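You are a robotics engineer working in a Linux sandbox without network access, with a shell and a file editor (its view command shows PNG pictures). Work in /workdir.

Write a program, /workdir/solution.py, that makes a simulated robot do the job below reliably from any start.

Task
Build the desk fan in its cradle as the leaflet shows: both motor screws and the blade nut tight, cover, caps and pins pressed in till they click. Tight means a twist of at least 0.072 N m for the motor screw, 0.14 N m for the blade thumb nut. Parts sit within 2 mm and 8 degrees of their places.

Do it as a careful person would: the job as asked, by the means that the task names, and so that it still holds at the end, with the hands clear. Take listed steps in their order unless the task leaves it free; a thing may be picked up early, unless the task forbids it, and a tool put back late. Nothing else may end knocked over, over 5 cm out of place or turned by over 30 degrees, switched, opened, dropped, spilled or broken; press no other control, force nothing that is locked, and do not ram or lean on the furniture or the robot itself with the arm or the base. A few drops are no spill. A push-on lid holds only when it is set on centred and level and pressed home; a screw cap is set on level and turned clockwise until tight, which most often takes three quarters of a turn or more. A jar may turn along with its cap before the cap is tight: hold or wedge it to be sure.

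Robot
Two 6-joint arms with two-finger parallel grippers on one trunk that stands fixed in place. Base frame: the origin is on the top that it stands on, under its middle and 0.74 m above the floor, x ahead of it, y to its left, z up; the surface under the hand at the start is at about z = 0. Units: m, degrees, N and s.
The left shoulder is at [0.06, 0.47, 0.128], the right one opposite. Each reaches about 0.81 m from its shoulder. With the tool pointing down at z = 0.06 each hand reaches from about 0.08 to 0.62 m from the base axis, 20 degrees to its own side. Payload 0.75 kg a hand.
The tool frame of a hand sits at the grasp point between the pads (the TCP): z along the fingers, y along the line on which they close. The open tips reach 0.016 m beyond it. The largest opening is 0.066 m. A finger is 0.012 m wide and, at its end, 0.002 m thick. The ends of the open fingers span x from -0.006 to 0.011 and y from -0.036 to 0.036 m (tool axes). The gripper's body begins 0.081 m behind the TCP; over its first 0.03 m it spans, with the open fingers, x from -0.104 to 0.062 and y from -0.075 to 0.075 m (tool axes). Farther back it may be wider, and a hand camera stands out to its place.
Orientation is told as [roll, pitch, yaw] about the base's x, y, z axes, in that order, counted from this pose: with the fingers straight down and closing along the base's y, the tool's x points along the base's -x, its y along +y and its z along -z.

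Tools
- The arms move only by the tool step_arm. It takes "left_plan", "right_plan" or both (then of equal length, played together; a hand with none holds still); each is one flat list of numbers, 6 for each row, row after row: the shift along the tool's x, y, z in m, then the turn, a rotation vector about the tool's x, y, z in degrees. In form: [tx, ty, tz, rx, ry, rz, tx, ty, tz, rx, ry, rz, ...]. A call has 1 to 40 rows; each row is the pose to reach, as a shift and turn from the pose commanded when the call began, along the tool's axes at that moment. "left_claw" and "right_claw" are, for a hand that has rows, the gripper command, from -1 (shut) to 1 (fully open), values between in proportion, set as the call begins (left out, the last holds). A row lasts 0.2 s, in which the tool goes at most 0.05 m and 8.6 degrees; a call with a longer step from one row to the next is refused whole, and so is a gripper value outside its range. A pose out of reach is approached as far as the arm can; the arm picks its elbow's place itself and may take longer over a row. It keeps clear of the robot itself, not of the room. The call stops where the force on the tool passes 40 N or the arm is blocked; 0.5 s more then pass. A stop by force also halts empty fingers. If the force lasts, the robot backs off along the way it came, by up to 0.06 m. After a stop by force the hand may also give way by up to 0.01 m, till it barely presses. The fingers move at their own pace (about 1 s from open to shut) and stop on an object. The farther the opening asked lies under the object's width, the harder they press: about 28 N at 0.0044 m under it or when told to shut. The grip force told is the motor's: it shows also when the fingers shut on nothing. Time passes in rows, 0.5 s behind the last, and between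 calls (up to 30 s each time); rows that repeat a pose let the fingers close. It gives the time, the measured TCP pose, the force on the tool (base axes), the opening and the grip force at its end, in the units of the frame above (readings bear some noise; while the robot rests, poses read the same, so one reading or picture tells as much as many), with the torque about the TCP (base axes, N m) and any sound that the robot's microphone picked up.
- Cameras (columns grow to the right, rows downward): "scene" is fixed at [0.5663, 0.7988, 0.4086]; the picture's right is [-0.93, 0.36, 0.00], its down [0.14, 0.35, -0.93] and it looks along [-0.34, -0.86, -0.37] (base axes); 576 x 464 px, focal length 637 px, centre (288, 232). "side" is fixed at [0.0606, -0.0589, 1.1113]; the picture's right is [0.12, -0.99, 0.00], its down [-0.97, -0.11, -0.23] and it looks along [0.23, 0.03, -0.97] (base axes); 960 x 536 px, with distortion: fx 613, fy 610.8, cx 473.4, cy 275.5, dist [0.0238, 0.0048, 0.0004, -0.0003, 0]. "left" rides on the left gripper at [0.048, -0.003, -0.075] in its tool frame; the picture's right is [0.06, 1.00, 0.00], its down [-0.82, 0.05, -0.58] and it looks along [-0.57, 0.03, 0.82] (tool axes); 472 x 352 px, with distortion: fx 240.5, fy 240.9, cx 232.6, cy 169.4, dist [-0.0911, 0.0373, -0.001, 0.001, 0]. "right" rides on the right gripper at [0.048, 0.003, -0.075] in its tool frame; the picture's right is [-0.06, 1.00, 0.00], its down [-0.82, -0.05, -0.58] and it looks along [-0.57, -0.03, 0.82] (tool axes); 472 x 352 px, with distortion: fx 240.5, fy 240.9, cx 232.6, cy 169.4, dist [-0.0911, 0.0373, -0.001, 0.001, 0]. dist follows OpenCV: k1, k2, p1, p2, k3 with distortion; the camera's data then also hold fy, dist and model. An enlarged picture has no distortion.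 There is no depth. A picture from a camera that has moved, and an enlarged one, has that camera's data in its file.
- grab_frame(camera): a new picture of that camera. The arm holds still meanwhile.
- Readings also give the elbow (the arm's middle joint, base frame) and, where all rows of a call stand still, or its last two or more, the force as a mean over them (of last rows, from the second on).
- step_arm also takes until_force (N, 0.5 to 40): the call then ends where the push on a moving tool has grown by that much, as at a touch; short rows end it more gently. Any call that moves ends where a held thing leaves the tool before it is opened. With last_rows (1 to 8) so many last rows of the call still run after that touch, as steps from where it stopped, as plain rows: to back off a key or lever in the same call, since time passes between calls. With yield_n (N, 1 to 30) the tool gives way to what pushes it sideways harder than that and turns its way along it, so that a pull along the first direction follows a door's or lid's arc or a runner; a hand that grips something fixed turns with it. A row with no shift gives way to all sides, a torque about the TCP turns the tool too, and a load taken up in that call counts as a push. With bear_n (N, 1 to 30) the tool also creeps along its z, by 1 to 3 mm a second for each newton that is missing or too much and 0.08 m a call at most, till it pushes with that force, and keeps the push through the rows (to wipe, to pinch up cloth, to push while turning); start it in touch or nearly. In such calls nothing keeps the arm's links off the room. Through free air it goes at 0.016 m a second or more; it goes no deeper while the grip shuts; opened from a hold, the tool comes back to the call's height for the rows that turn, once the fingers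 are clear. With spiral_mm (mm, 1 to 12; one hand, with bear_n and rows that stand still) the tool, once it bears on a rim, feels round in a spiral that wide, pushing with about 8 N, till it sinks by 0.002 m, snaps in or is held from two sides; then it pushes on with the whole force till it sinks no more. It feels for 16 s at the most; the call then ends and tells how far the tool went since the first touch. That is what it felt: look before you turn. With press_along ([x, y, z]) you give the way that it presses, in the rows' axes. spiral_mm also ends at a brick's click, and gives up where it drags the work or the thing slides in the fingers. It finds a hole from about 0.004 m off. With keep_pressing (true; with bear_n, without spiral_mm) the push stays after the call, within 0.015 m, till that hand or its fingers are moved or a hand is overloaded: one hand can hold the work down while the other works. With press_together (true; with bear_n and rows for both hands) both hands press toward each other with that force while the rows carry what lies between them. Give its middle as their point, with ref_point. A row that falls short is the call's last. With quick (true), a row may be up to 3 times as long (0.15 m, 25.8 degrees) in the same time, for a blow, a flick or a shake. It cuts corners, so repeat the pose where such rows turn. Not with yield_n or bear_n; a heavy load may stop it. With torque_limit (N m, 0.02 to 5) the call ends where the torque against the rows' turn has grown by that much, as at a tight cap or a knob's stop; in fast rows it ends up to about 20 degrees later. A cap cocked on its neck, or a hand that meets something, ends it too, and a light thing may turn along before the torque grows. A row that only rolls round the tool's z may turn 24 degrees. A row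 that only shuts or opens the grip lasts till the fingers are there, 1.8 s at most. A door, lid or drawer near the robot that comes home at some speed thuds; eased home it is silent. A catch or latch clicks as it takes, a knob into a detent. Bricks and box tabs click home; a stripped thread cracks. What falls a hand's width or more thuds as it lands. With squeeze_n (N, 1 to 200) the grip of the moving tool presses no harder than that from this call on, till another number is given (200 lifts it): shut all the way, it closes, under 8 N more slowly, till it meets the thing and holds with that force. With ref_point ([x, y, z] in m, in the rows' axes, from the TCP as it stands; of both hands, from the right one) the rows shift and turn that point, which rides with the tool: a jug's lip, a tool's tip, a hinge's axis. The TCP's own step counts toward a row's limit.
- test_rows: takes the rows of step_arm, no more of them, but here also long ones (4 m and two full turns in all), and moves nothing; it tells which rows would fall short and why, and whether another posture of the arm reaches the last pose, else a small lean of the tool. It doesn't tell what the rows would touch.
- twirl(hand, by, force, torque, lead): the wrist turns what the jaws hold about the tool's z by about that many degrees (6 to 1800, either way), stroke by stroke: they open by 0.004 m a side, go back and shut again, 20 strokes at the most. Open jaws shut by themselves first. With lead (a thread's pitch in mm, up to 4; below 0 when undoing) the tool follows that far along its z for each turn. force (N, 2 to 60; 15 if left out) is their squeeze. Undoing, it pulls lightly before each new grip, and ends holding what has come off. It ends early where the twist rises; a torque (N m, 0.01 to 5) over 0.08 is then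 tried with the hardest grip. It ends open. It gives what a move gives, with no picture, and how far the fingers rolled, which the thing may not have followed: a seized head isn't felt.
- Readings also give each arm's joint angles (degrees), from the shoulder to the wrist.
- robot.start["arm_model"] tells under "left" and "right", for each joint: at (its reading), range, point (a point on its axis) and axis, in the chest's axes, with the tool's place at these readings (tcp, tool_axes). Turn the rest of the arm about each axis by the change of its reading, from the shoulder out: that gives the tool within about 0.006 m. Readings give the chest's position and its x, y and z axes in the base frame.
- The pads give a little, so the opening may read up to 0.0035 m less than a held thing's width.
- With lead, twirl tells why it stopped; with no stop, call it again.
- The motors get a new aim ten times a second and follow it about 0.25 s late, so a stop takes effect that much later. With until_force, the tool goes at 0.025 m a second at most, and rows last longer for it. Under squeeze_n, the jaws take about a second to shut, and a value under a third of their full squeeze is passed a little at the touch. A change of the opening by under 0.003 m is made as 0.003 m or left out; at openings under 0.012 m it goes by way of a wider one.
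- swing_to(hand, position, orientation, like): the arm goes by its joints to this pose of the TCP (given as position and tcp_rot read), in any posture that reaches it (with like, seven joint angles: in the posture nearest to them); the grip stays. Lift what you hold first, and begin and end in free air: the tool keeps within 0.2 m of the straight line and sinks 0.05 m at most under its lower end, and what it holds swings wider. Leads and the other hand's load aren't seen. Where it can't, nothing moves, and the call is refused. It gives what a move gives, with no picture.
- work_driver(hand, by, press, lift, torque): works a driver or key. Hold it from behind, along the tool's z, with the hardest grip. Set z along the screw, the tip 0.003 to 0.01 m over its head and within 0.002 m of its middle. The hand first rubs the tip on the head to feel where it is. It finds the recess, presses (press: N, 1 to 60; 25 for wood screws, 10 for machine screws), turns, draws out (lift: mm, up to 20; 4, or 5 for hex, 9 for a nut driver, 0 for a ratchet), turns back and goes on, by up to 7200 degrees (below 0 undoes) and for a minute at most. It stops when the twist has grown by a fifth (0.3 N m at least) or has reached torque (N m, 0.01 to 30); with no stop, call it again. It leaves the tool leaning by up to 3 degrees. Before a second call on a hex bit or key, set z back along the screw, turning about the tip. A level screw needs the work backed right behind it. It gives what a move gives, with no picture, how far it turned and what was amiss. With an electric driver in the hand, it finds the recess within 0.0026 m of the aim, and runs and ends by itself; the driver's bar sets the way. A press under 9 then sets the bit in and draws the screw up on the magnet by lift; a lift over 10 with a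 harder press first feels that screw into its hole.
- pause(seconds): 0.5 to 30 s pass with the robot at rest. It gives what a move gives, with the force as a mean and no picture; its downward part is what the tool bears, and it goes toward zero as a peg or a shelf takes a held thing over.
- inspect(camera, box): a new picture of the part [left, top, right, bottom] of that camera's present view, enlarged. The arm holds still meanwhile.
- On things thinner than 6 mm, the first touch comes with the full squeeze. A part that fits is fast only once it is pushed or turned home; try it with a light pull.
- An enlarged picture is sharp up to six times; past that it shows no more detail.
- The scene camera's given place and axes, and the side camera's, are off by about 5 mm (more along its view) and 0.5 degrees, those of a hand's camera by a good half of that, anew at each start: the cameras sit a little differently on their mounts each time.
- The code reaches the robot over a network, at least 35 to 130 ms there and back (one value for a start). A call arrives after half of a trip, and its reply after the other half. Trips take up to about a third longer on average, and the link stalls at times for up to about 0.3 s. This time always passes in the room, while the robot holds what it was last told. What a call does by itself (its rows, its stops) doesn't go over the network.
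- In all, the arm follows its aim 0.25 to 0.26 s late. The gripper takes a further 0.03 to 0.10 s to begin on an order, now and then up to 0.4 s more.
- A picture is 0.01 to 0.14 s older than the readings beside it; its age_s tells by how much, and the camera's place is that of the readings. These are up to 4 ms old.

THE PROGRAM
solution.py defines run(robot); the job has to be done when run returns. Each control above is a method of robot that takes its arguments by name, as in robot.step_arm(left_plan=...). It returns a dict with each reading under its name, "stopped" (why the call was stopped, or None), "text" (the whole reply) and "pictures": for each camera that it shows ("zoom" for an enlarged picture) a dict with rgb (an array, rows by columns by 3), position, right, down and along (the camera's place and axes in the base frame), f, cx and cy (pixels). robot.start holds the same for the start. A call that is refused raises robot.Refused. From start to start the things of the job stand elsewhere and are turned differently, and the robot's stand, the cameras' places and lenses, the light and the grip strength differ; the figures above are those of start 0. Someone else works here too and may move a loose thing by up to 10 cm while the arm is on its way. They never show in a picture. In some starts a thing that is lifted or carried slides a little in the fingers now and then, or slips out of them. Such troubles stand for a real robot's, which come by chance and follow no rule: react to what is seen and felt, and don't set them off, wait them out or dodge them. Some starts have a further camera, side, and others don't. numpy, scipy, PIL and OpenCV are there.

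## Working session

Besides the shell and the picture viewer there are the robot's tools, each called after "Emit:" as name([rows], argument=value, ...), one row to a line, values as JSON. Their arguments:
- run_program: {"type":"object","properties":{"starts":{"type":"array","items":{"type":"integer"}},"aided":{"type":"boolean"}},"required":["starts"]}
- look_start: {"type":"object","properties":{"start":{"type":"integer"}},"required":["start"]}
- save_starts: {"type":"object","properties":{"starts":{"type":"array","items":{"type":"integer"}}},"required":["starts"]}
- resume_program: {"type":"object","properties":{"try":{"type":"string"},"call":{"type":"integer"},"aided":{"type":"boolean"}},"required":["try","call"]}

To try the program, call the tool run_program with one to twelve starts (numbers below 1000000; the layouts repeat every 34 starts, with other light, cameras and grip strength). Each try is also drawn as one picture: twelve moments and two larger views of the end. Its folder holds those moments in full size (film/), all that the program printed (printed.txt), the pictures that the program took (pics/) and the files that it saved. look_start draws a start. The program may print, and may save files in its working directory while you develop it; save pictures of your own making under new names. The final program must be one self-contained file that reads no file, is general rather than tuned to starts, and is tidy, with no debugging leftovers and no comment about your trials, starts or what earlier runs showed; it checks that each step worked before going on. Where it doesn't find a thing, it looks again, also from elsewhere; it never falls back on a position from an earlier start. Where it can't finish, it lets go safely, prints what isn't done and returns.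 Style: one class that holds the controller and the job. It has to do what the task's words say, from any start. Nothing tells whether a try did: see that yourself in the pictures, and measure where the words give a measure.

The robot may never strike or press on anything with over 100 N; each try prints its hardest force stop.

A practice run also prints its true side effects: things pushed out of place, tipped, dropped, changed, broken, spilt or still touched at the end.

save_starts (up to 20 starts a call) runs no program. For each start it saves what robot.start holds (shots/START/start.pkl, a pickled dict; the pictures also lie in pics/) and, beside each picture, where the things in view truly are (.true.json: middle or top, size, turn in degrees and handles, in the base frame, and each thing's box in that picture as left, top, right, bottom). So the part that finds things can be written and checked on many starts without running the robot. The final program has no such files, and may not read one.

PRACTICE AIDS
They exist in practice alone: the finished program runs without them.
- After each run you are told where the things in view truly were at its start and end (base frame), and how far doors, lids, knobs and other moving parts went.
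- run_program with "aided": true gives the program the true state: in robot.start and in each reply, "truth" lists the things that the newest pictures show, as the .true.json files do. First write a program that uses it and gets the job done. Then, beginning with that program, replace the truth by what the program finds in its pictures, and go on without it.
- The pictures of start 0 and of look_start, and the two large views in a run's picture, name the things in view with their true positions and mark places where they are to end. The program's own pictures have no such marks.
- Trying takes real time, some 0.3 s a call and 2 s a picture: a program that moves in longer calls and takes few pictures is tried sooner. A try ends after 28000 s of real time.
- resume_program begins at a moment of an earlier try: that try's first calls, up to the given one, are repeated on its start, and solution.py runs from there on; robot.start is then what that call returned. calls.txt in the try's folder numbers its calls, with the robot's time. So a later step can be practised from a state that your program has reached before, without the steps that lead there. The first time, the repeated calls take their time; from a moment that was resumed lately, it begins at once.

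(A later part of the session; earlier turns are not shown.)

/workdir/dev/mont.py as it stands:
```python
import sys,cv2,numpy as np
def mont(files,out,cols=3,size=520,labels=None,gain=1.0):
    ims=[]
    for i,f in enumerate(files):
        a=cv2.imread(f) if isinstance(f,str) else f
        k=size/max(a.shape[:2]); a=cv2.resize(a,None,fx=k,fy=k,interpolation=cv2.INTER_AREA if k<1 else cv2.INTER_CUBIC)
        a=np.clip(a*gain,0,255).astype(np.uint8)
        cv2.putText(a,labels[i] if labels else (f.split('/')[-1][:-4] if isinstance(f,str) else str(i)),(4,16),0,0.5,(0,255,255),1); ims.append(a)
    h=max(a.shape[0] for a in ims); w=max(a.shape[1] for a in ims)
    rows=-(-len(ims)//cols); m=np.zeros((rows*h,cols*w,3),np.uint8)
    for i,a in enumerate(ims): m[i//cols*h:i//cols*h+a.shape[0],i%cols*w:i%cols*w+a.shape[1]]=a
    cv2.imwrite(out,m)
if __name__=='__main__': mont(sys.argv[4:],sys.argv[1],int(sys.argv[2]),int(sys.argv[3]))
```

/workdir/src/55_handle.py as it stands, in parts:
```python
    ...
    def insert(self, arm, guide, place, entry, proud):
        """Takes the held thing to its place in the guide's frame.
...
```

View /workdir/v/a.png

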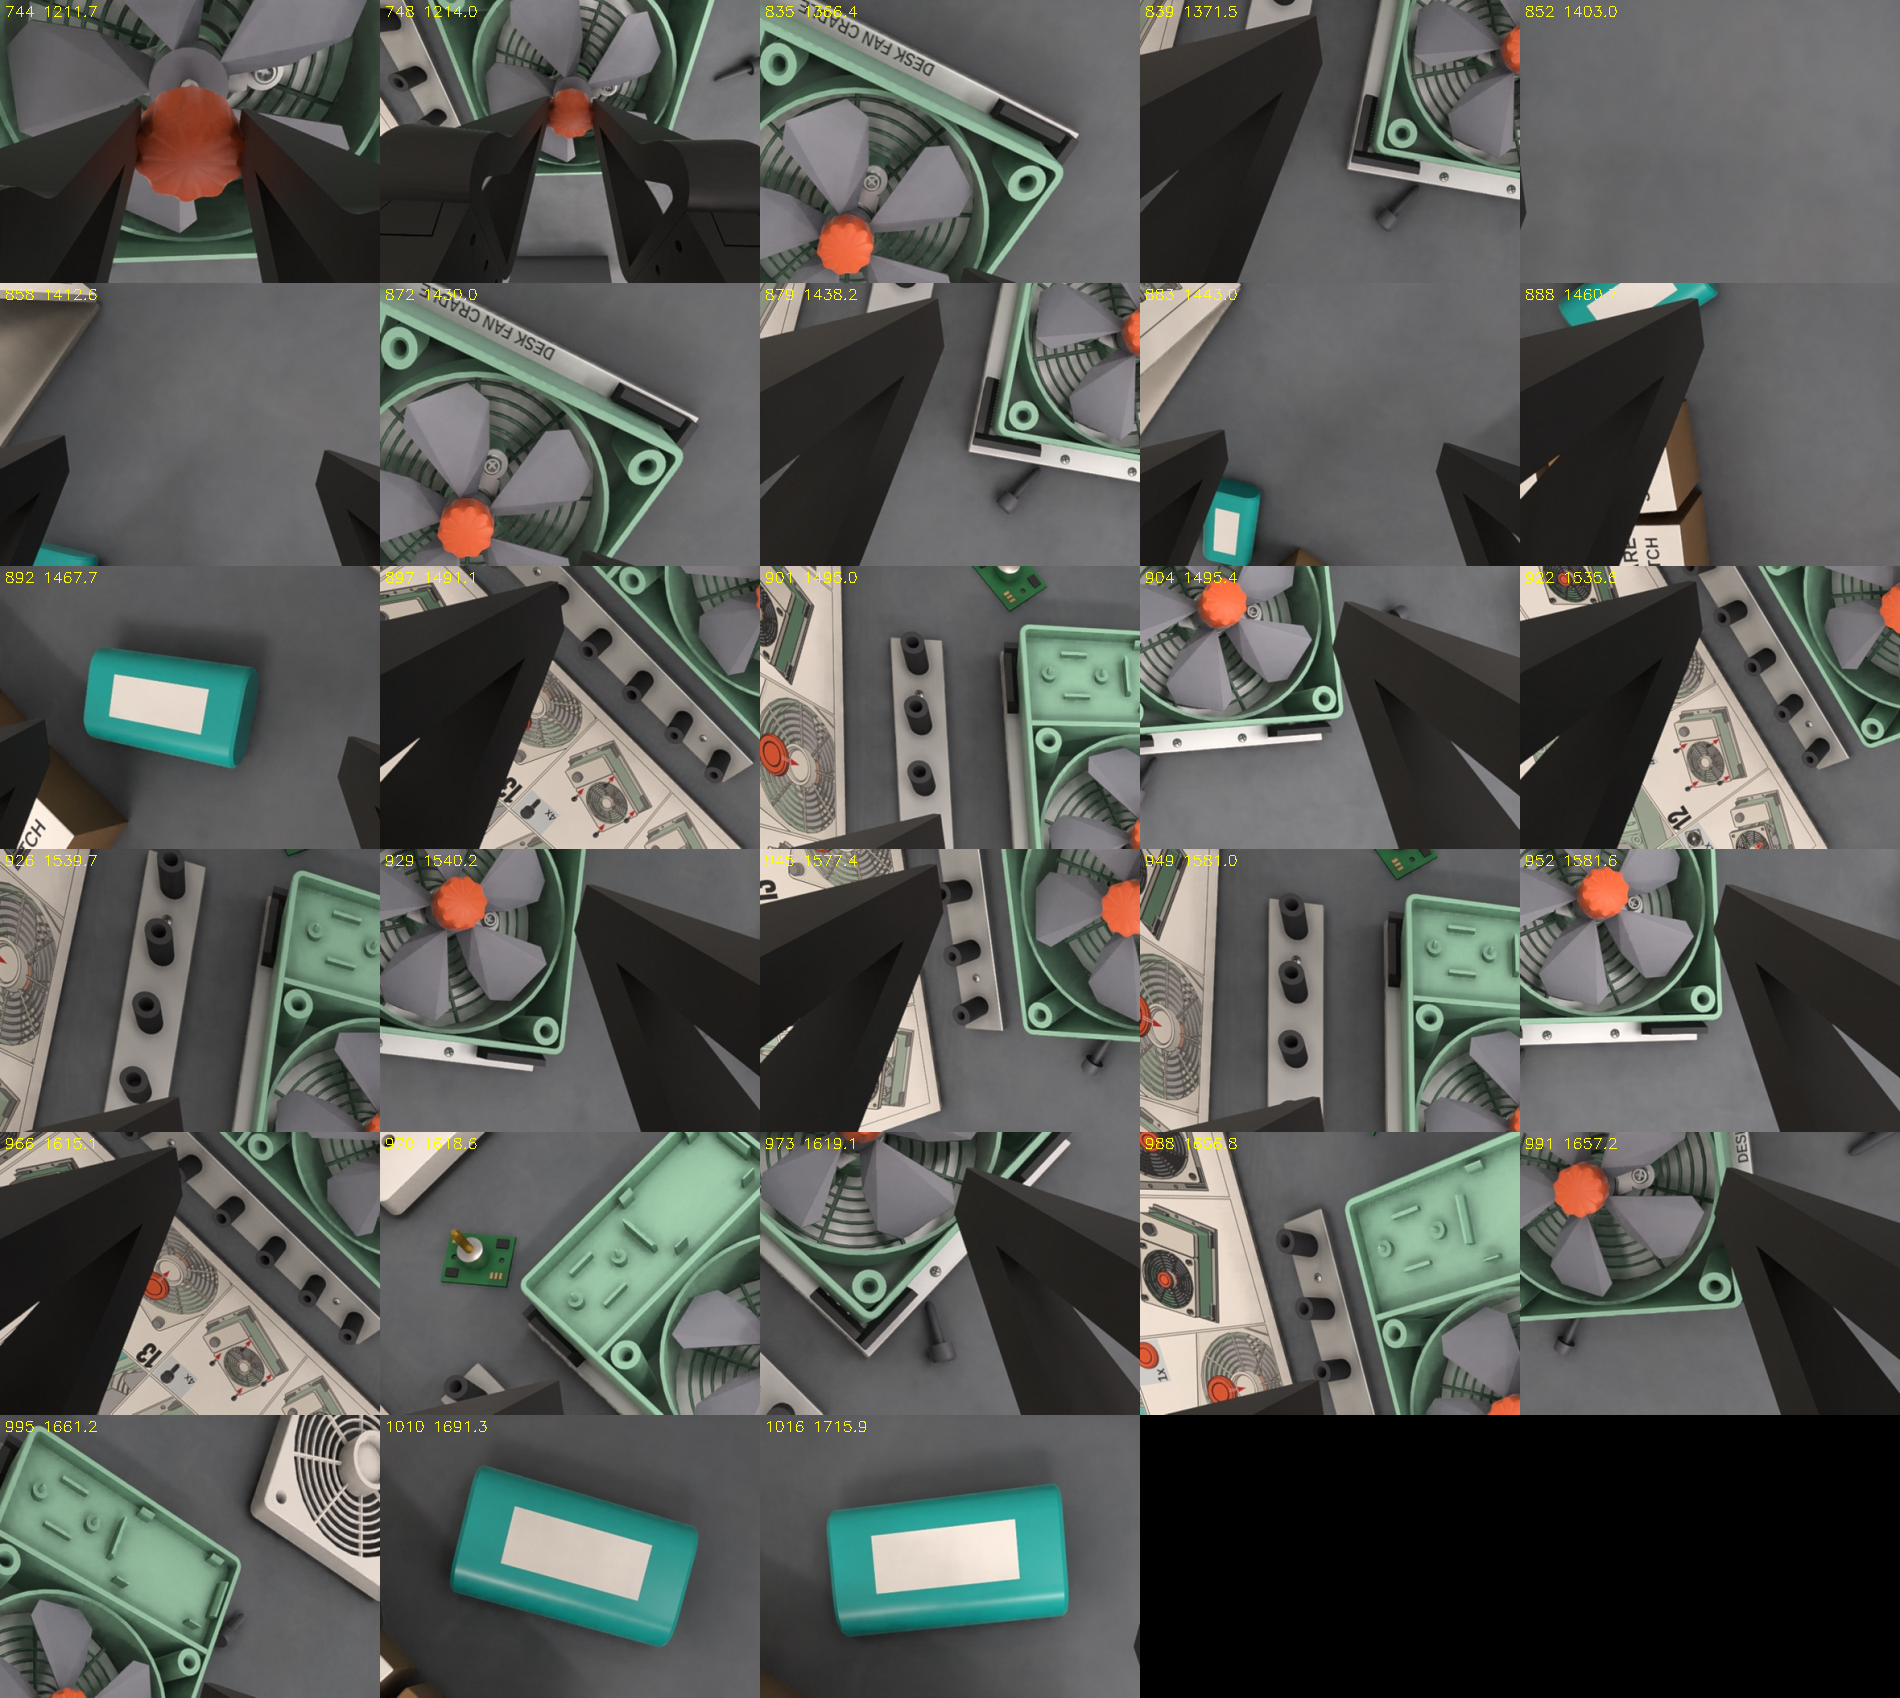

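```bash
cd /workdir; awk '$1>=835 && $1<=1016' runs/101_start62/calls.txt | cut -c1-160 | awk '{printf "%s %s %s | ", $1,$2,$NF} END{print ""}'; ls runs/101_start62 runs/101_start62/film; cat src/15_tables.py
```

```text
835 1366.4 inspect | 836 1366.6 inspect | 837 1371.3 step_arm | 838 1371.4 inspect | 839 1371.5 inspect | 840 1371.7 inspect | 841 1371.8 inspect | 842 1372.7 step_arm | 843 1379.4 step_arm | 844 1380.7 step_arm | 845 1381.7 step_arm | 846 1383.8 step_arm | 847 1385.4 step_arm | 848 1392.5 step_arm | 849 1395.4 step_arm | 850 1397.6 step_arm | 851 1402.9 step_arm | 852 1403.0 inspect | 853 1406.3 step_arm | 854 1406.4 inspect | 855 1409.1 step_arm | 856 1409.2 inspect | 857 1412.5 step_arm | 858 1412.6 inspect | 859 1419.2 step_arm | 860 1420.0 step_arm | 861 1421.3 step_arm | 862 1422.3 step_arm | 863 1423.4 step_arm | 864 1424.4 step_arm | 865 1425.5 step_arm | 866 1426.5 step_arm | 867 1427.5 step_arm | 868 1428.6 step_arm | 869 1429.6 step_arm | 870 1429.7 inspect | 871 1429.9 inspect | 872 1430.0 inspect | 873 1430.1 inspect | 874 1435.0 step_arm | 875 1435.9 step_arm | 876 1436.9 step_arm | 877 1438.0 step_arm | 878 1438.1 inspect | 879 1438.2 inspect | 880 1438.4 inspect | 881 1438.5 inspect | 882 1442.8 step_arm | 883 1443.0 inspect | 884 1446.9 step_arm | 885 1447.0 inspect | 886 1460.5 step_arm | 887 1460.6 inspect | 888 1460.7 inspect | 889 1460.9 inspect | 890 1461.0 inspect | 891 1467.6 step_arm | 892 1467.7 inspect | 893 1471.0 step_arm | 894 1471.1 inspect | 895 1490.8 step_arm | 896 1491.0 inspect | 897 1491.1 inspect | 898 1491.2 inspect | 899 1491.3 inspect | 900 1494.9 step_arm | 901 1495.0 inspect | 902 1495.1 inspect | 903 1495.3 inspect | 904 1495.4 inspect | 905 1497.1 step_arm | 906 1501.1 step_arm | 907 1502.3 step_arm | 908 1503.3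 step_arm | 909 1504.4 step_arm | 910 1505.4 step_arm | 911 1506.5 step_arm | 912 1508.5 step_arm | 913 1509.4 step_arm | 914 1511.8 step_arm | 915 1512.7 step_arm | 916 1514.9 step_arm | 917 1518.0 step_arm | 918 1520.1 step_arm | 919 1520.2 inspect | 920 1535.3 step_arm | 921 1535.5 inspect | 922 1535.6 inspect | 923 1535.7 inspect | 924 1535.9 inspect | 925 1539.6 step_arm | 926 1539.7 inspect | 927 1539.9 inspect | 928 1540.0 inspect | 929 1540.2 inspect | 930 1541.8 step_arm | 931 1545.8 step_arm | 932 1547.0 step_arm | 933 1548.1 step_arm | 934 1549.1 step_arm | 935 1551.2 step_arm | 936 1552.0 step_arm | 937 1554.5 step_arm | 938 1555.3 step_arm | 939 1557.5 step_arm | 940 1560.8 step_arm | 941 1563.3 step_arm | 942 1563.4 inspect | 943 1577.2 step_arm | 944 1577.3 inspect | 945 1577.4 inspect | 946 1577.6 inspect | 947 1577.7 inspect | 948 1580.8 step_arm | 949 1581.0 inspect | 950 1581.1 inspect | 951 1581.5 inspect | 952 1581.6 inspect | 953 1583.3 step_arm | 954 1587.3 step_arm | 955 1588.5 step_arm | 956 1590.6 step_arm | 957 1591.4 step_arm | 958 1593.4 step_arm | 959 1594.3 step_arm | 960 1596.5 step_arm | 961 1599.8 step_arm | 962 1601.5 step_arm | 963 1601.6 inspect | 964 1614.9 step_arm | 965 1615.0 inspect | 966 1615.1 inspect | 967 1615.3 inspect | 968 1615.4 inspect | 969 1618.5 step_arm | 970 1618.6 inspect | 971 1618.8 inspect | 972 1618.9 inspect | 973 1619.1 inspect | 974 1620.8 step_arm | 975 1626.9 step_arm | 976 1628.2 step_arm | 977 1630.2 step_arm | 978 1631.0 step_arm | 979 1633.2 step_arm | 980 1634.2 step_arm | 981 1636.4 step_arm | 982 1639.1 step_arm | 983 1641.1 step_arm | 984 1641.3 inspect | 985 1644.0 step_arm | 986 1644.2 inspect | 987 1656.7 step_arm | 988 1656.8 inspect | 989 1657.0 inspect | 990 1657.1 inspect | 991 1657.2 inspect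 | 992 1660.8 step_arm | 993 1660.9 inspect | 994 1661.0 inspect | 995 1661.2 inspect | 996 1661.3 inspect | 997 1663.0 step_arm | 998 1667.2 step_arm | 999 1668.6 step_arm | 1000 1669.6 step_arm | 1001 1671.7 step_arm | 1002 1672.5 step_arm | 1003 1674.4 step_arm | 1004 1675.2 step_arm | 1005 1677.7 step_arm | 1006 1680.3 step_arm | 1007 1682.8 step_arm | 1008 1682.9 inspect | 1009 1691.2 step_arm | 1010 1691.3 inspect | 1011 1699.1 step_arm | 1012 1699.2 inspect | 1013 1707.2 step_arm | 1014 1707.3 inspect | 1015 1715.8 step_arm | 1016 1715.9 inspect | 
runs/101_start62:
calls.txt
film
film.png
pics
printed.txt
solution.py

runs/101_start62/film:
00_0s.png
01_51s.png
02_86s.png
03_151s.png
04_247s.png
05_380s.png
06_592s.png
07_779s.png
08_969s.png
09_1198s.png
10_1403s.png
11_1728s.png

# A finger as a wedge of half spaces (x, y from the pad outward, z | limit), a little oversize.
FINGER_WEDGE = np.array([[1, 0, 0.39, 0.0158], [-1, 0, 0.39, 0.0100], [0, -1, -0.02, -0.0002],
                         [0, 1, 0.42, 0.0100], [0, 1, 0, 0.028], [1, 0, 0, 0.032], [0, 0, 1, 0.0172],
                         [0, 0, -1, 0.09]])
# The robot as balls (frame, x, y, z, radius in mm); a finger's y counts from its pad.
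BODY = np.array([(1, 0, 0, z, 55) for z in (110, 180, 250, 300)] + [(2, 0, 0, 0, 55)]
                + [(2, x, 0, 0, 40) for x in range(60, 301, 48)] + [(6, 0, 0, z, 42) for z in (-160, -120)]
                + [(6, x, y, -86, 20) for x in (-8, 8) for y in range(-60, 61, 24)]
                + [(6, 51, 0, -74, 19), (6, 35, 0, -100, 22), (6, -55, 0, -135, 32)]
                + [(6, x, y, z, 22) for x, z in ((-98, -113), (-76, -116), (-92, -138)) for y in (-10, 10)], float)
FINGER = np.array([(x, 1 + 0.28 * back, 15 - back, 1 + 0.19 * back) for back in (0, 3, 7, 12, 19, 28, 40, 55, 70)
                   for x in np.linspace(-1.9 - 0.21 * back, 6.9 + 0.12 * back, 3)])
# How far (degrees) friction lets each joint trail its aim.
PLAY = np.radians([0.1, 0.65, 0.3, 0.13, 0.15, 0.13])
STIFFNESS = np.array([80, 265, 227, 10, 37, 10])
FINGER_ENDS, OPEN = np.array([3, 0, 16]) * MM, 66 * MM
OPEN_ENDS = FINGER_ENDS + [(0, OPEN / 2, 0), (0, -OPEN / 2, 0)]
# Nearer than this to the axis of its waist, an arm's wrist can't be steered.
WRIST_OUT = 0.085
PARKED = np.radians([-50, -18, 112, 0, 80, 0])
# How far (mm, degrees) an arm's stand, its joint zeros and its camera may be off.
DOUBT = np.r_[np.array([60, 60, 2, 0.5, 0.5, 1.2]) * UNITS, np.radians([0.01, 0.4, 0.4, 3, 2.5, 2.5]),
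              np.array([3, 3, 3.5, 0.25, 0.25, 0.25]) * UNITS]

# The bench round the cradle as blocks: x, y, yaw, half length, half width, corner radius, top (mm).
BENCH = {
    "back wall": [(925, 0, 0, 500, 1500, 0, 2000)],
    "side wall": [(0, -1097, 0, 1500, 500, 0, 2000)],
    "leaflet": [(400, 0, 0, 250 - 25 * i, 270, 0, 45 * (i + 1)) for i in range(6)],
    "spares": [(359, 456, 0, 63, 143, 0, 44)],
    "stand": [(37.5, 423.5, 0, 98, 36, 0, 70), (78, 425, 0, 18, 18, 18, 205)],
    "plate": [(0, 0, 0, 79.5, 111.5, 0, 8)],
    "brackets": [(x * a, y * b, 0, dx, dy, 0, 24.2) for a in (1, -1) for b in (1, -1)
                 for x, y, dx, dy in ((74.2, 87.6, 3.5, 19.2), (59, 103.4, 18.6, 3.5))],
    "rack": [(133, 0, 0, 16, 118, 0, 6)] + [(133, y, 0, 7, 7, 7, 38 if y > 50 else 32) for y in range(-100, 101, 40)],
}
FAN = np.array([(0, 0, 0, 70, 99, 6, 75)], float)
# Round its own base the robot refuses to take a hand into this block.
KEEP_OUT = np.array([(0, 0, 0, 100, 81, 49, 85)], float)
# Where a screw's tip is in each post of the rack.
POSTS = np.array([(133.05, y, 21) for y in range(100, -101, -40)]) * MM
# The costs of a grasp below which no other is sought, and above which it is taken only if there is no better way.
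EASY, AWKWARD = 12, 22
RING = np.c_[disc(0.015)[::9], np.zeros(8)]
BENCH_TOP = SimpleNamespace(part=None, pose=shift())
AREA = (-330, 400), (-600, 520)
SPOTS = [(x, y) for i, y in enumerate((0.4, 0.23, 0.07, -0.1, -0.26, -0.4, -0.53))
         for x in (-0.23, -0.07, 0.11, 0.28)[::(-1) ** i]
         if not (x > 0.2 and abs(y) < 0.15 or x < 0 and y > 0.3 or x < -0.2 and y < -0.3)] + [(-0.18, -0.52)]
# Raised where a step didn't work out.
Trouble = RuntimeError


def tool_at(ends):
    """The tool pose that puts the fingers' ends at a pose, pointing down its z."""
    return ends @ DOWN @ shift(*-FINGER_ENDS)
```

```bash
cd /workdir; cat src/20_robot.py
```

```text
class FanBuilder:
    def __init__(self, robot):
        self.robot, self.reply = robot, robot.start
        self.random = np.random.default_rng(0)
        self.blocks = {name: np.array(blocks, float) for name, blocks in BENCH.items()}
        self.left, self.right = self.arms = [self.new_arm("left", 1), self.new_arm("right", -1)]
        self.things, self.heard, self.scenes, self.shaft = [], [], {}, None
        self.add_thing(DRIVER, shift(-0.0045, 0.424, 0.006))
        self.note(robot.start)
        self.note_stands()

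    def new_arm(self, name, side):
        lens = self.reply["pictures"][name]
        arm = SimpleNamespace(name=name, side=side, stand=shift(0.06, side * 0.47, 0.128), load=None,
                              signs=np.array([-side, 1, 1, -side, 1, -side]), aim=self.told_pose(name),
                              lag=np.array([PLAY, -PLAY]), way=np.zeros(6, int), errors=np.zeros(18), sights=[],
                              size=np.array(lens["rgb"].shape[1::-1]), lens=lens,
                              parked=PARKED * (side, 1, 1, 1, 1, 1), adrift=False)
        arm.told_mount = inverse(arm.aim) @ self.told_camera(lens)
        arm.base, arm.zeros, arm.mount = self.geometry(arm, arm.errors)
        return arm

    # -------------------------------------------------------------- readings

    def told_pose(self, name):
        pose = shift(*self.reply[name + "_position"])
        pose[:3, :3] = Rotation.from_euler("xyz", self.reply[name + "_tcp_rot"], degrees=True).as_matrix()
        return pose @ DOWN

    @staticmethod
    def told_camera(shot):
        pose = shift(*shot["position"])
        pose[:3, :3] = Rotation.from_matrix(np.c_[shot["right"], shot["down"], shot["along"]]).as_matrix()
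        return pose

    @staticmethod
    def geometry(arm, errors):
        """The shoulder's pose in the cradle's frame, the joint zeros and the camera's mount."""
        return shift(-0.293, 0.02) @ arm.stand @ motion(errors[:6]), errors[6:12], arm.told_mount @ motion(errors[12:])

    def told_angles(self, arm, pose):
        """The read joint angles, sharpened by a read tool pose."""
        angles = np.radians(np.delete(self.reply[arm.name + "_joint angles"], 2)) * arm.signs
        frames = chain(arm.stand, angles)
        miss = np.r_[pose[:3, 3] - frames[6, :3, 3], step_of(pose @ inverse(frames[6]))[3:]]
        weight = np.array([20, 20, 20, 3, 3, 3])
        rows = np.r_[jacobian(frames, pose[:3, 3]) * weight[:, None], np.eye(6)]
        return angles + np.linalg.lstsq(rows, np.r_[miss * weight, np.zeros(6)], rcond=None)[0]

    def note(self, reply):
        self.reply = reply
        self.heard.append(reply.get("heard") or "")
        for arm in self.arms:
            arm.read = self.told_angles(arm, self.told_pose(arm.name))
            arm.width = reply[arm.name + "_width"]
        return reply

    def note_stands(self):
        middle = (self.left.base[:2, 3] + self.right.base[:2, 3]) / 2 / MM
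        self.blocks["pole"] = np.array([(middle[0] - 60, middle[1], 0, 58, 58, 58, 40),
                                        (middle[0] - 70, middle[1], 0, 40, 30, 10, 2000)])
        for arm in self.arms:
            x, y = arm.base[:2, 3] / MM
            self.blocks[arm.name + " base"] = np.array([(x, y, 0, 104, 104, 90, 25), (x, y, 0, 72, 72, 72, 160),
                                                        (x - 140, y, 0, 60, 50, 0, 90)])

    @staticmethod
    def angles(arm):
        return arm.read + arm.zeros

    def tool(self, arm):
        """Where the tool truly is, in the cradle's frame."""
        return chain(arm.base, self.angles(arm))[6]

    def other(self, arm):
        return self.right if arm is self.left else self.left

    # ------------------------------------------------------------ clearances

    @staticmethod
    def balls(arm, angles, width, load):
        """Centres (posture, ball) and radii of the arm's body, then its fingers, then its load."""
        fingers = np.vstack([(FINGER * MM + (0, width / 2, 0, 0)) * (1, side, 1, 1) for side in (1, -1)])
        balls = [BODY[:, 1:] * MM, fingers]
        if load is not None:
            balls.append(np.c_[apply(load.pose, load.part.balls[:, :3]), load.part.balls[:, 3]])
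        balls = np.vstack(balls)
        owners = np.r_[BODY[:, 0], np.full(len(balls) - len(BODY), 6)].astype(int)
        frames = chain(arm.base, np.atleast_2d(angles))[:, owners]
        return np.einsum("nbij,bj->nbi", frames[..., :3, :3], balls[:, :3]) + frames[..., :3, 3], balls[:, 3]

    def gaps(self, centres, ignore=(), blocks=None):
        """The distance from each point to the nearest block."""
        if blocks is None:
            blocks = np.vstack([blocks for name, blocks in self.blocks.items() if name not in ignore])
        x, y, yaw, length, width, corner, top = (blocks * (MM, MM, DEG, MM, MM, MM, MM)).T
        dx, dy = centres[..., :1] - x, centres[..., 1:2] - y
        u = np.abs(dx * np.cos(yaw) + dy * np.sin(yaw)) - length + corner
        v = np.abs(dy * np.cos(yaw) - dx * np.sin(yaw)) - width + corner
        beside = np.hypot(np.maximum(u, 0), np.maximum(v, 0)) + np.minimum(np.maximum(u, v), 0) - corner
        above = centres[..., 2:] - top
        inside = np.minimum(np.maximum(beside, above), 0)
        return (np.hypot(np.maximum(beside, 0), np.maximum(above, 0)) + inside).min(-1)

    def clearance(self, arm, angles, width=None, load=None, touching=None, alone=False):
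        """For each posture the least gaps of the arm's body and of its fingers with their load.

        touching: the blocks that fingers and load may touch, as they then may the table.
        """
        width = arm.width if width is None else width
        centres, radii = self.balls(arm, angles, width, load)
        count = len(BODY)
        body = np.minimum(self.gaps(centres[:, :count]), centres[:, :count, 2])
        tips = self.gaps(centres[:, count:], touching or ())
        gaps = np.c_[body, np.minimum(tips, centres[:, count:, 2]) if touching is None else tips] - radii
        hand, upper = slice(11, None), slice(0, 3)
        own = norm(centres[:, hand, None] - centres[:, None, upper]) - radii[hand, None] - radii[upper]
        gaps[:, hand] = np.minimum(gaps[:, hand], own.min(2))
        if norm(centres[:, count, :2] - arm.base[:2, 3]).min() < 0.25:
            told = self.balls(arm, angles - arm.zeros, width, None)[0][:, hand] - (*arm.base[:2, 3], 0)
            barred = (self.gaps(told, blocks=KEEP_OUT) - radii[hand][:told.shape[1]]).min(1)
            gaps[:, 1] = np.minimum(gaps[:, 1], barred)
        if not alone:
            mate = self.other(arm)
            others, sizes = self.balls(mate, self.angles(mate), mate.width, mate.load)
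            near = norm(others[0, :, None] - centres[:, 13]).min(1) < 0.5
            if near.any():
                apart = norm(centres[:, :, None] - others[0, near]) - sizes[near] - radii[:, None]
                gaps = np.minimum(gaps, apart.min(2) - 8 * MM)
        frames = chain(arm.base, np.atleast_2d(angles))
        gaps[:, 0] = ((frames[:, 4, :3, 3] - frames[:, 0, :3, 3]) * frames[:, 0, :3, 0]).sum(1) - WRIST_OUT
        return gaps[:, :count].min(1), gaps[:, count:].min(1)

    def room(self, arm, angles, **options):
        return np.minimum(*self.clearance(arm, angles, load=arm.load, **options))

    # ---------------------------------------------------------------- moving

    @staticmethod
    def spread_out(arm, corners, stride):
        """Postures along the joint-space path, at most a stride (m, or 3 rad per m) apart."""
        path = [corners[0]]
        for start, end in zip(corners, corners[1:]):
            tools = chain(arm.base, np.linspace(start, end, 9))[:, 6]
            turns = norm(np.diff(tools[:, :3, :3], axis=0).reshape(8, 9)) / np.sqrt(2)
            longest = max(norm(np.diff(tools[:, :3, 3], axis=0)).max(), turns.max() / 3, np.abs(end - start).max() / 32)
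            path += list(np.linspace(start, end, int(8 * longest / stride) + 2)[1:])

    def route(self, arm, goal, margin=18 * MM):
        """The corners of a free joint-space path to the goal."""
        start = self.angles(arm)
        ends = self.room(arm, [start, goal])

        def free(corners):
            path = self.spread_out(arm, corners, 0.02)
            away = [np.abs(path - end).max(1) * 0.08 for end in (start, goal)]
            needed = np.minimum(margin, np.minimum(ends[0] + away[0], ends[1] + away[1]) - 2 * MM)
            return (self.room(arm, path) > needed).all()

        def lifted(angles, height):
            higher = posture(arm.base, raised(chain(arm.base, angles)[6], height))
            return angles - (0, height * 2, 0, 0, 0, 0) if higher is None else higher

        if free([start, goal]):
            return [start, goal]
        hubs = np.array([lifted(end, height) for end in (start, goal) for height in (0.04, 0.1, 0.18)])
        centres = np.vstack([hubs, hubs[[1, 4]].mean(0), start, goal, arm.parked])
        outward, inward, tried = [], [], set()
        for spread in (0.1, 0.15, 0.2, 0.3, 0.4, 0.5, 0.6):
            hubs = hubs[self.room(arm, hubs) > min(margin, ends.min() + 5 * MM)]
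            outward += [tuple(hub) for hub in hubs if free([start, hub])]
            inward += [tuple(hub) for hub in hubs if free([hub, goal])]
            ways = [np.array([start, *pair, goal]) for pair in set(itertools.product(outward, inward)) - tried]
            for way in sorted(ways, key=lambda way: norm(np.diff(way, axis=0)).sum())[:40]:
                tried.add((tuple(way[1]), tuple(way[2])))
                if free(way[1:3]):
                    return way
            hubs = np.clip(self.random.normal(np.tile(centres, (3, 1)), spread), LOWEST, HIGHEST)
        raise Trouble(f"no free way for the {arm.name} arm")

    def step(self, arm, rows, **options):
        try:
            reply = self.note(self.robot.step_arm(**{arm.name + "_plan": rows}, **options))
        except self.robot.Refused as refusal:
            raise Trouble(f"a move was refused: {refusal}") from refusal
        if reply["stopped"] or "out of reach" in reply["text"]:
            self.halt(reply["stopped"] or f"the {arm.name} arm fell short")

    def halt(self, reason):
        for arm in self.arms:
            arm.aim, arm.adrift = self.told_pose(arm.name), True
        raise Trouble(reason)

    def anchor(self, arm):
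        """Makes the robot's aim known again after a stop, by a swing to where the arm is."""
        orientation = Rotation.from_matrix((arm.aim @ DOWN)[:3, :3]).as_euler("xyz", degrees=True)
        with contextlib.suppress(self.robot.Refused):
            reply = self.robot.swing_to(hand=arm.name, position=arm.aim[:3, 3].tolist(),
                                        orientation=orientation.tolist(),
                                        like=list(self.reply[arm.name + "_joint angles"]))
            arm.adrift = bool(self.note(reply)["stopped"])

    def send(self, arm, poses, **options):
        """Commands the poses, given as the robot reads them, one to a row."""
        if arm.adrift:
            self.anchor(arm)
        while poses:
            rows = [step_of(inverse(arm.aim) @ pose) / (1, 1, 1, DEG, DEG, DEG) for pose in poses[:40]]
            rows = list(itertools.takewhile(lambda row: norm(row[3:]) < 165, rows))
            self.step(arm, np.ravel(rows).tolist(), **options)
            arm.aim, poses = poses[len(rows) - 1], poses[len(rows):]

    def aim_at(self, arm, aims, **options):
        """Commands the joint angles, given as the robot reads them."""
        poses = [arm.aim]
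        for pose in chain(arm.stand, aims)[:, 6]:
            step = step_of(inverse(poses[-1]) @ pose)
            count = int(max(norm(step[:3]) / 0.049, norm(step[3:]) / (8.5 * DEG))) + 1
            poses += [blend(poses[-1], pose, (i + 1) / count) for i in range(count)]
        self.send(arm, poses[1:], **options)

    def drive(self, arm, path, push=0.0, rest=0, learn=True, **options):
        """Runs through the postures, each joint aimed ahead by what friction holds it back."""
        aims, before = [], self.angles(arm)
        for angles in path:
            change = angles - before
            arm.way = np.where(np.abs(change) > 0.08 * DEG, change > 0, arm.way).astype(int)
            aims.append(angles - arm.zeros - arm.lag[arm.way, range(6)])
            before = np.where(np.abs(change) > 0.08 * DEG, angles, before)
        aims[-1] = aims[-1] + push
        self.aim_at(arm, aims + aims[-1:] * rest, **options)
        if np.abs(self.angles(arm) - path[-1]).max() > 15 * DEG:
            self.halt(f"the {arm.name} arm didn't follow")
        if learn:
            miss = np.clip(self.angles(arm) - path[-1], -1.2 * DEG, 1.2 * DEG)
            arm.lag[arm.way, range(6)] += 0.55 * miss
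            arm.lag[1 - arm.way, range(6)] += 0.25 * miss
            middle, play = arm.lag.mean(0), np.clip((arm.lag[0] - arm.lag[1]) / 2, 0.5 * PLAY, 1.6 * PLAY)
            arm.lag = np.array([middle + play, middle - play])

    def travel(self, arm, pose, rest=1):
        """Takes the tool to the pose through free air."""
        goal = pose if np.ndim(pose) == 1 else posture(arm.base, pose)
        if goal is None:
            raise Trouble(f"out of the {arm.name} arm's reach")
        path = self.spread_out(arm, self.route(arm, goal), 0.04 if arm.load is None else 0.018)
        ease = [path[-1] + (path[-2] - path[-1]) * share for share in (0.45, 0.12) if len(path) > 2]
        self.drive(arm, [*path[1:-1], *ease, goal], rest=rest)

    def line(self, arm, pose, stride):
        start = self.tool(arm)
        step = step_of(inverse(start) @ pose)
        count = int(max(norm(step[:3]), norm(step[3:]) / 4) / stride) + 1
        path = [posture(arm.base, blend(start, pose, (i + 1) / count)) for i in range(count)]
        if path[-1] is None:
            raise Trouble(f"out of the {arm.name} arm's reach")
        return [angles for angles in path if angles is not None]

    def glide(self, arm, pose, stride=0.012, **options):
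        """Takes the tool straight to the pose."""
        self.drive(arm, self.line(arm, pose, stride), **options)

    def settle(self, arm, pose, within=0.5, point=FINGER_ENDS, height=1.2, tries=10):
        """Nudges the arm till a point of the tool is that near (mm) to its place, sideways and in height."""
        lag, misses = arm.lag.copy(), []
        for attempt in range(tries + 1):
            miss = (apply(self.tool(arm), point) - apply(pose, point)) / MM
            misses += [miss] * bool(attempt)
            if attempt > 1 and norm(sum(misses)) > 22 and norm(miss) > max(1.5, 0.85 * norm(misses[-2])):
                arm.lag = lag
                raise Trouble(f"something holds the {arm.name} arm back")
            if norm(miss[:2]) < within and abs(miss[2]) < height or attempt == tries:
                return norm(miss[:2])
            self.glide(arm, pose, rest=1)

    def roll(self, arm, angle, stride=23, rest=0, sink=0.0, **options):
        """Turns the last joint alone, clockwise as seen from behind; returns how far it trails (degrees)."""
        shares = np.linspace(0, 1, int(abs(angle) / stride) + 2)[1:].tolist() + [1] * rest
        self.send(arm, [arm.aim @ turn(z=angle * share) @ shift(z=sink * share) for share in shares], **options)
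        return np.degrees(self.told_angles(arm, arm.aim)[5] - arm.read[5])

    def set_claw(self, arm, width):
        self.step(arm, [0.0] * 6, **{arm.name + "_claw": float(np.clip(2 * width / OPEN - 1, -1, 1))})

    def park(self, arm):
        if np.abs(self.angles(arm) - arm.parked).max() > 4 * DEG:
            self.travel(arm, arm.parked, rest=0)

    def pushing(self, arm, point, force):
        """The joint offsets that make the arm push down at a point with that force."""
        return -force * jacobian(chain(arm.base, self.angles(arm)), point)[2] / STIFFNESS

    def relax(self, arm):
        """Aims the arm at where it is, so that it pushes no more."""
        self.drive(arm, [self.angles(arm)], push=arm.lag[arm.way, range(6)] - arm.lag.mean(0), rest=1, learn=False)

    def press(self, arm, goal, point, forces, rest=3):
        """Pushes down with each force in turn, keeping the tool plumb with the goal; yields after each.

        point: where it pushes, in the tool's frame. What it yields is how far (mm) that is above its goal.
        """
        def height():
            return apply(self.tool(arm), point)[2] - apply(goal, point)[2]

        trim = np.zeros(6)
        for force in forces:
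            plumb = posture(arm.base, raised(goal, height()))
            if plumb is None:
                raise Trouble(f"out of the {arm.name} arm's reach")
            trim = np.clip(trim + 0.7 * (plumb - self.angles(arm)), -1.5 * DEG, 1.5 * DEG)
            push = self.pushing(arm, apply(goal, point), force)
            friction = arm.lag.mean(0) + np.array([0, -1, -1, 0, 0, 0]) * np.sign(push) * PLAY
            self.aim_at(arm, [plumb - arm.zeros - friction + push + trim] * (1 + rest))
            yield height() / MM
```

```bash
cd /workdir; cat dev/watch.py; python3 - <<'E'
import cv2,sys
sys.path.insert(0,'dev')
from mont import mont
F=['runs/101_start62/film/'+f for f in ('09_1198s.png','10_1403s.png','11_1728s.png')]
mont([cv2.imread(f) for f in F],'v/a.png',3,620,F)
E
```

```text
"""watch.py RUN t0 t1 x y z [r]: crops of the program's own pictures that show a base-frame point"""
import glob,cv2,sys,os,json,numpy as np
sys.path.insert(0,'/workdir/dev')
from mont import mont
run=sys.argv[1]; t0,t1,x,y,z=map(float,sys.argv[2:7]); r=float(sys.argv[7]) if len(sys.argv)>7 else .06
ins=[(int(c[0]),float(c[1])) for c in (l.split() for l in open(f'/workdir/runs/{run}/calls.txt')) if c[-1]=='inspect']
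F=sorted(glob.glob(f'/workdir/runs/{run}/pics/*_zoom.png'),key=lambda f:int(os.path.basename(f).split('_')[0]))
out=[];lab=[]
for (n,t),f in zip(ins,F):
    if t0<=t<=t1:
        d=json.load(open(f[:-4]+'.json')); v=np.array([x,y,z])-d['position']; c=np.array([v@d['right'],v@d['down'],v@d['along']])
        if c[2]<.05: continue
        u=c[:2]/c[2]*d['f']+(d['cx'],d['cy']); im=None
        if (u>0).all() and (u<2*np.array([480,360])*1.0).all():
            im=cv2.imread(f); h,w=im.shape[:2]
            if u[0]<w and u[1]<h:
                s=200/(2*r/c[2]*d['f']); out.append(cv2.warpAffine(im,np.array([[s,0,100-s*u[0]],[0,s,100-s*u[1]]]),(200,200))); lab.append(f'{n} {t}')
print(len(out)); k=max(1,len(out)//54+1) if len(out)>54 else 1
mont(out[::k],'/workdir/v/a.png',9,200,lab[::k])
```

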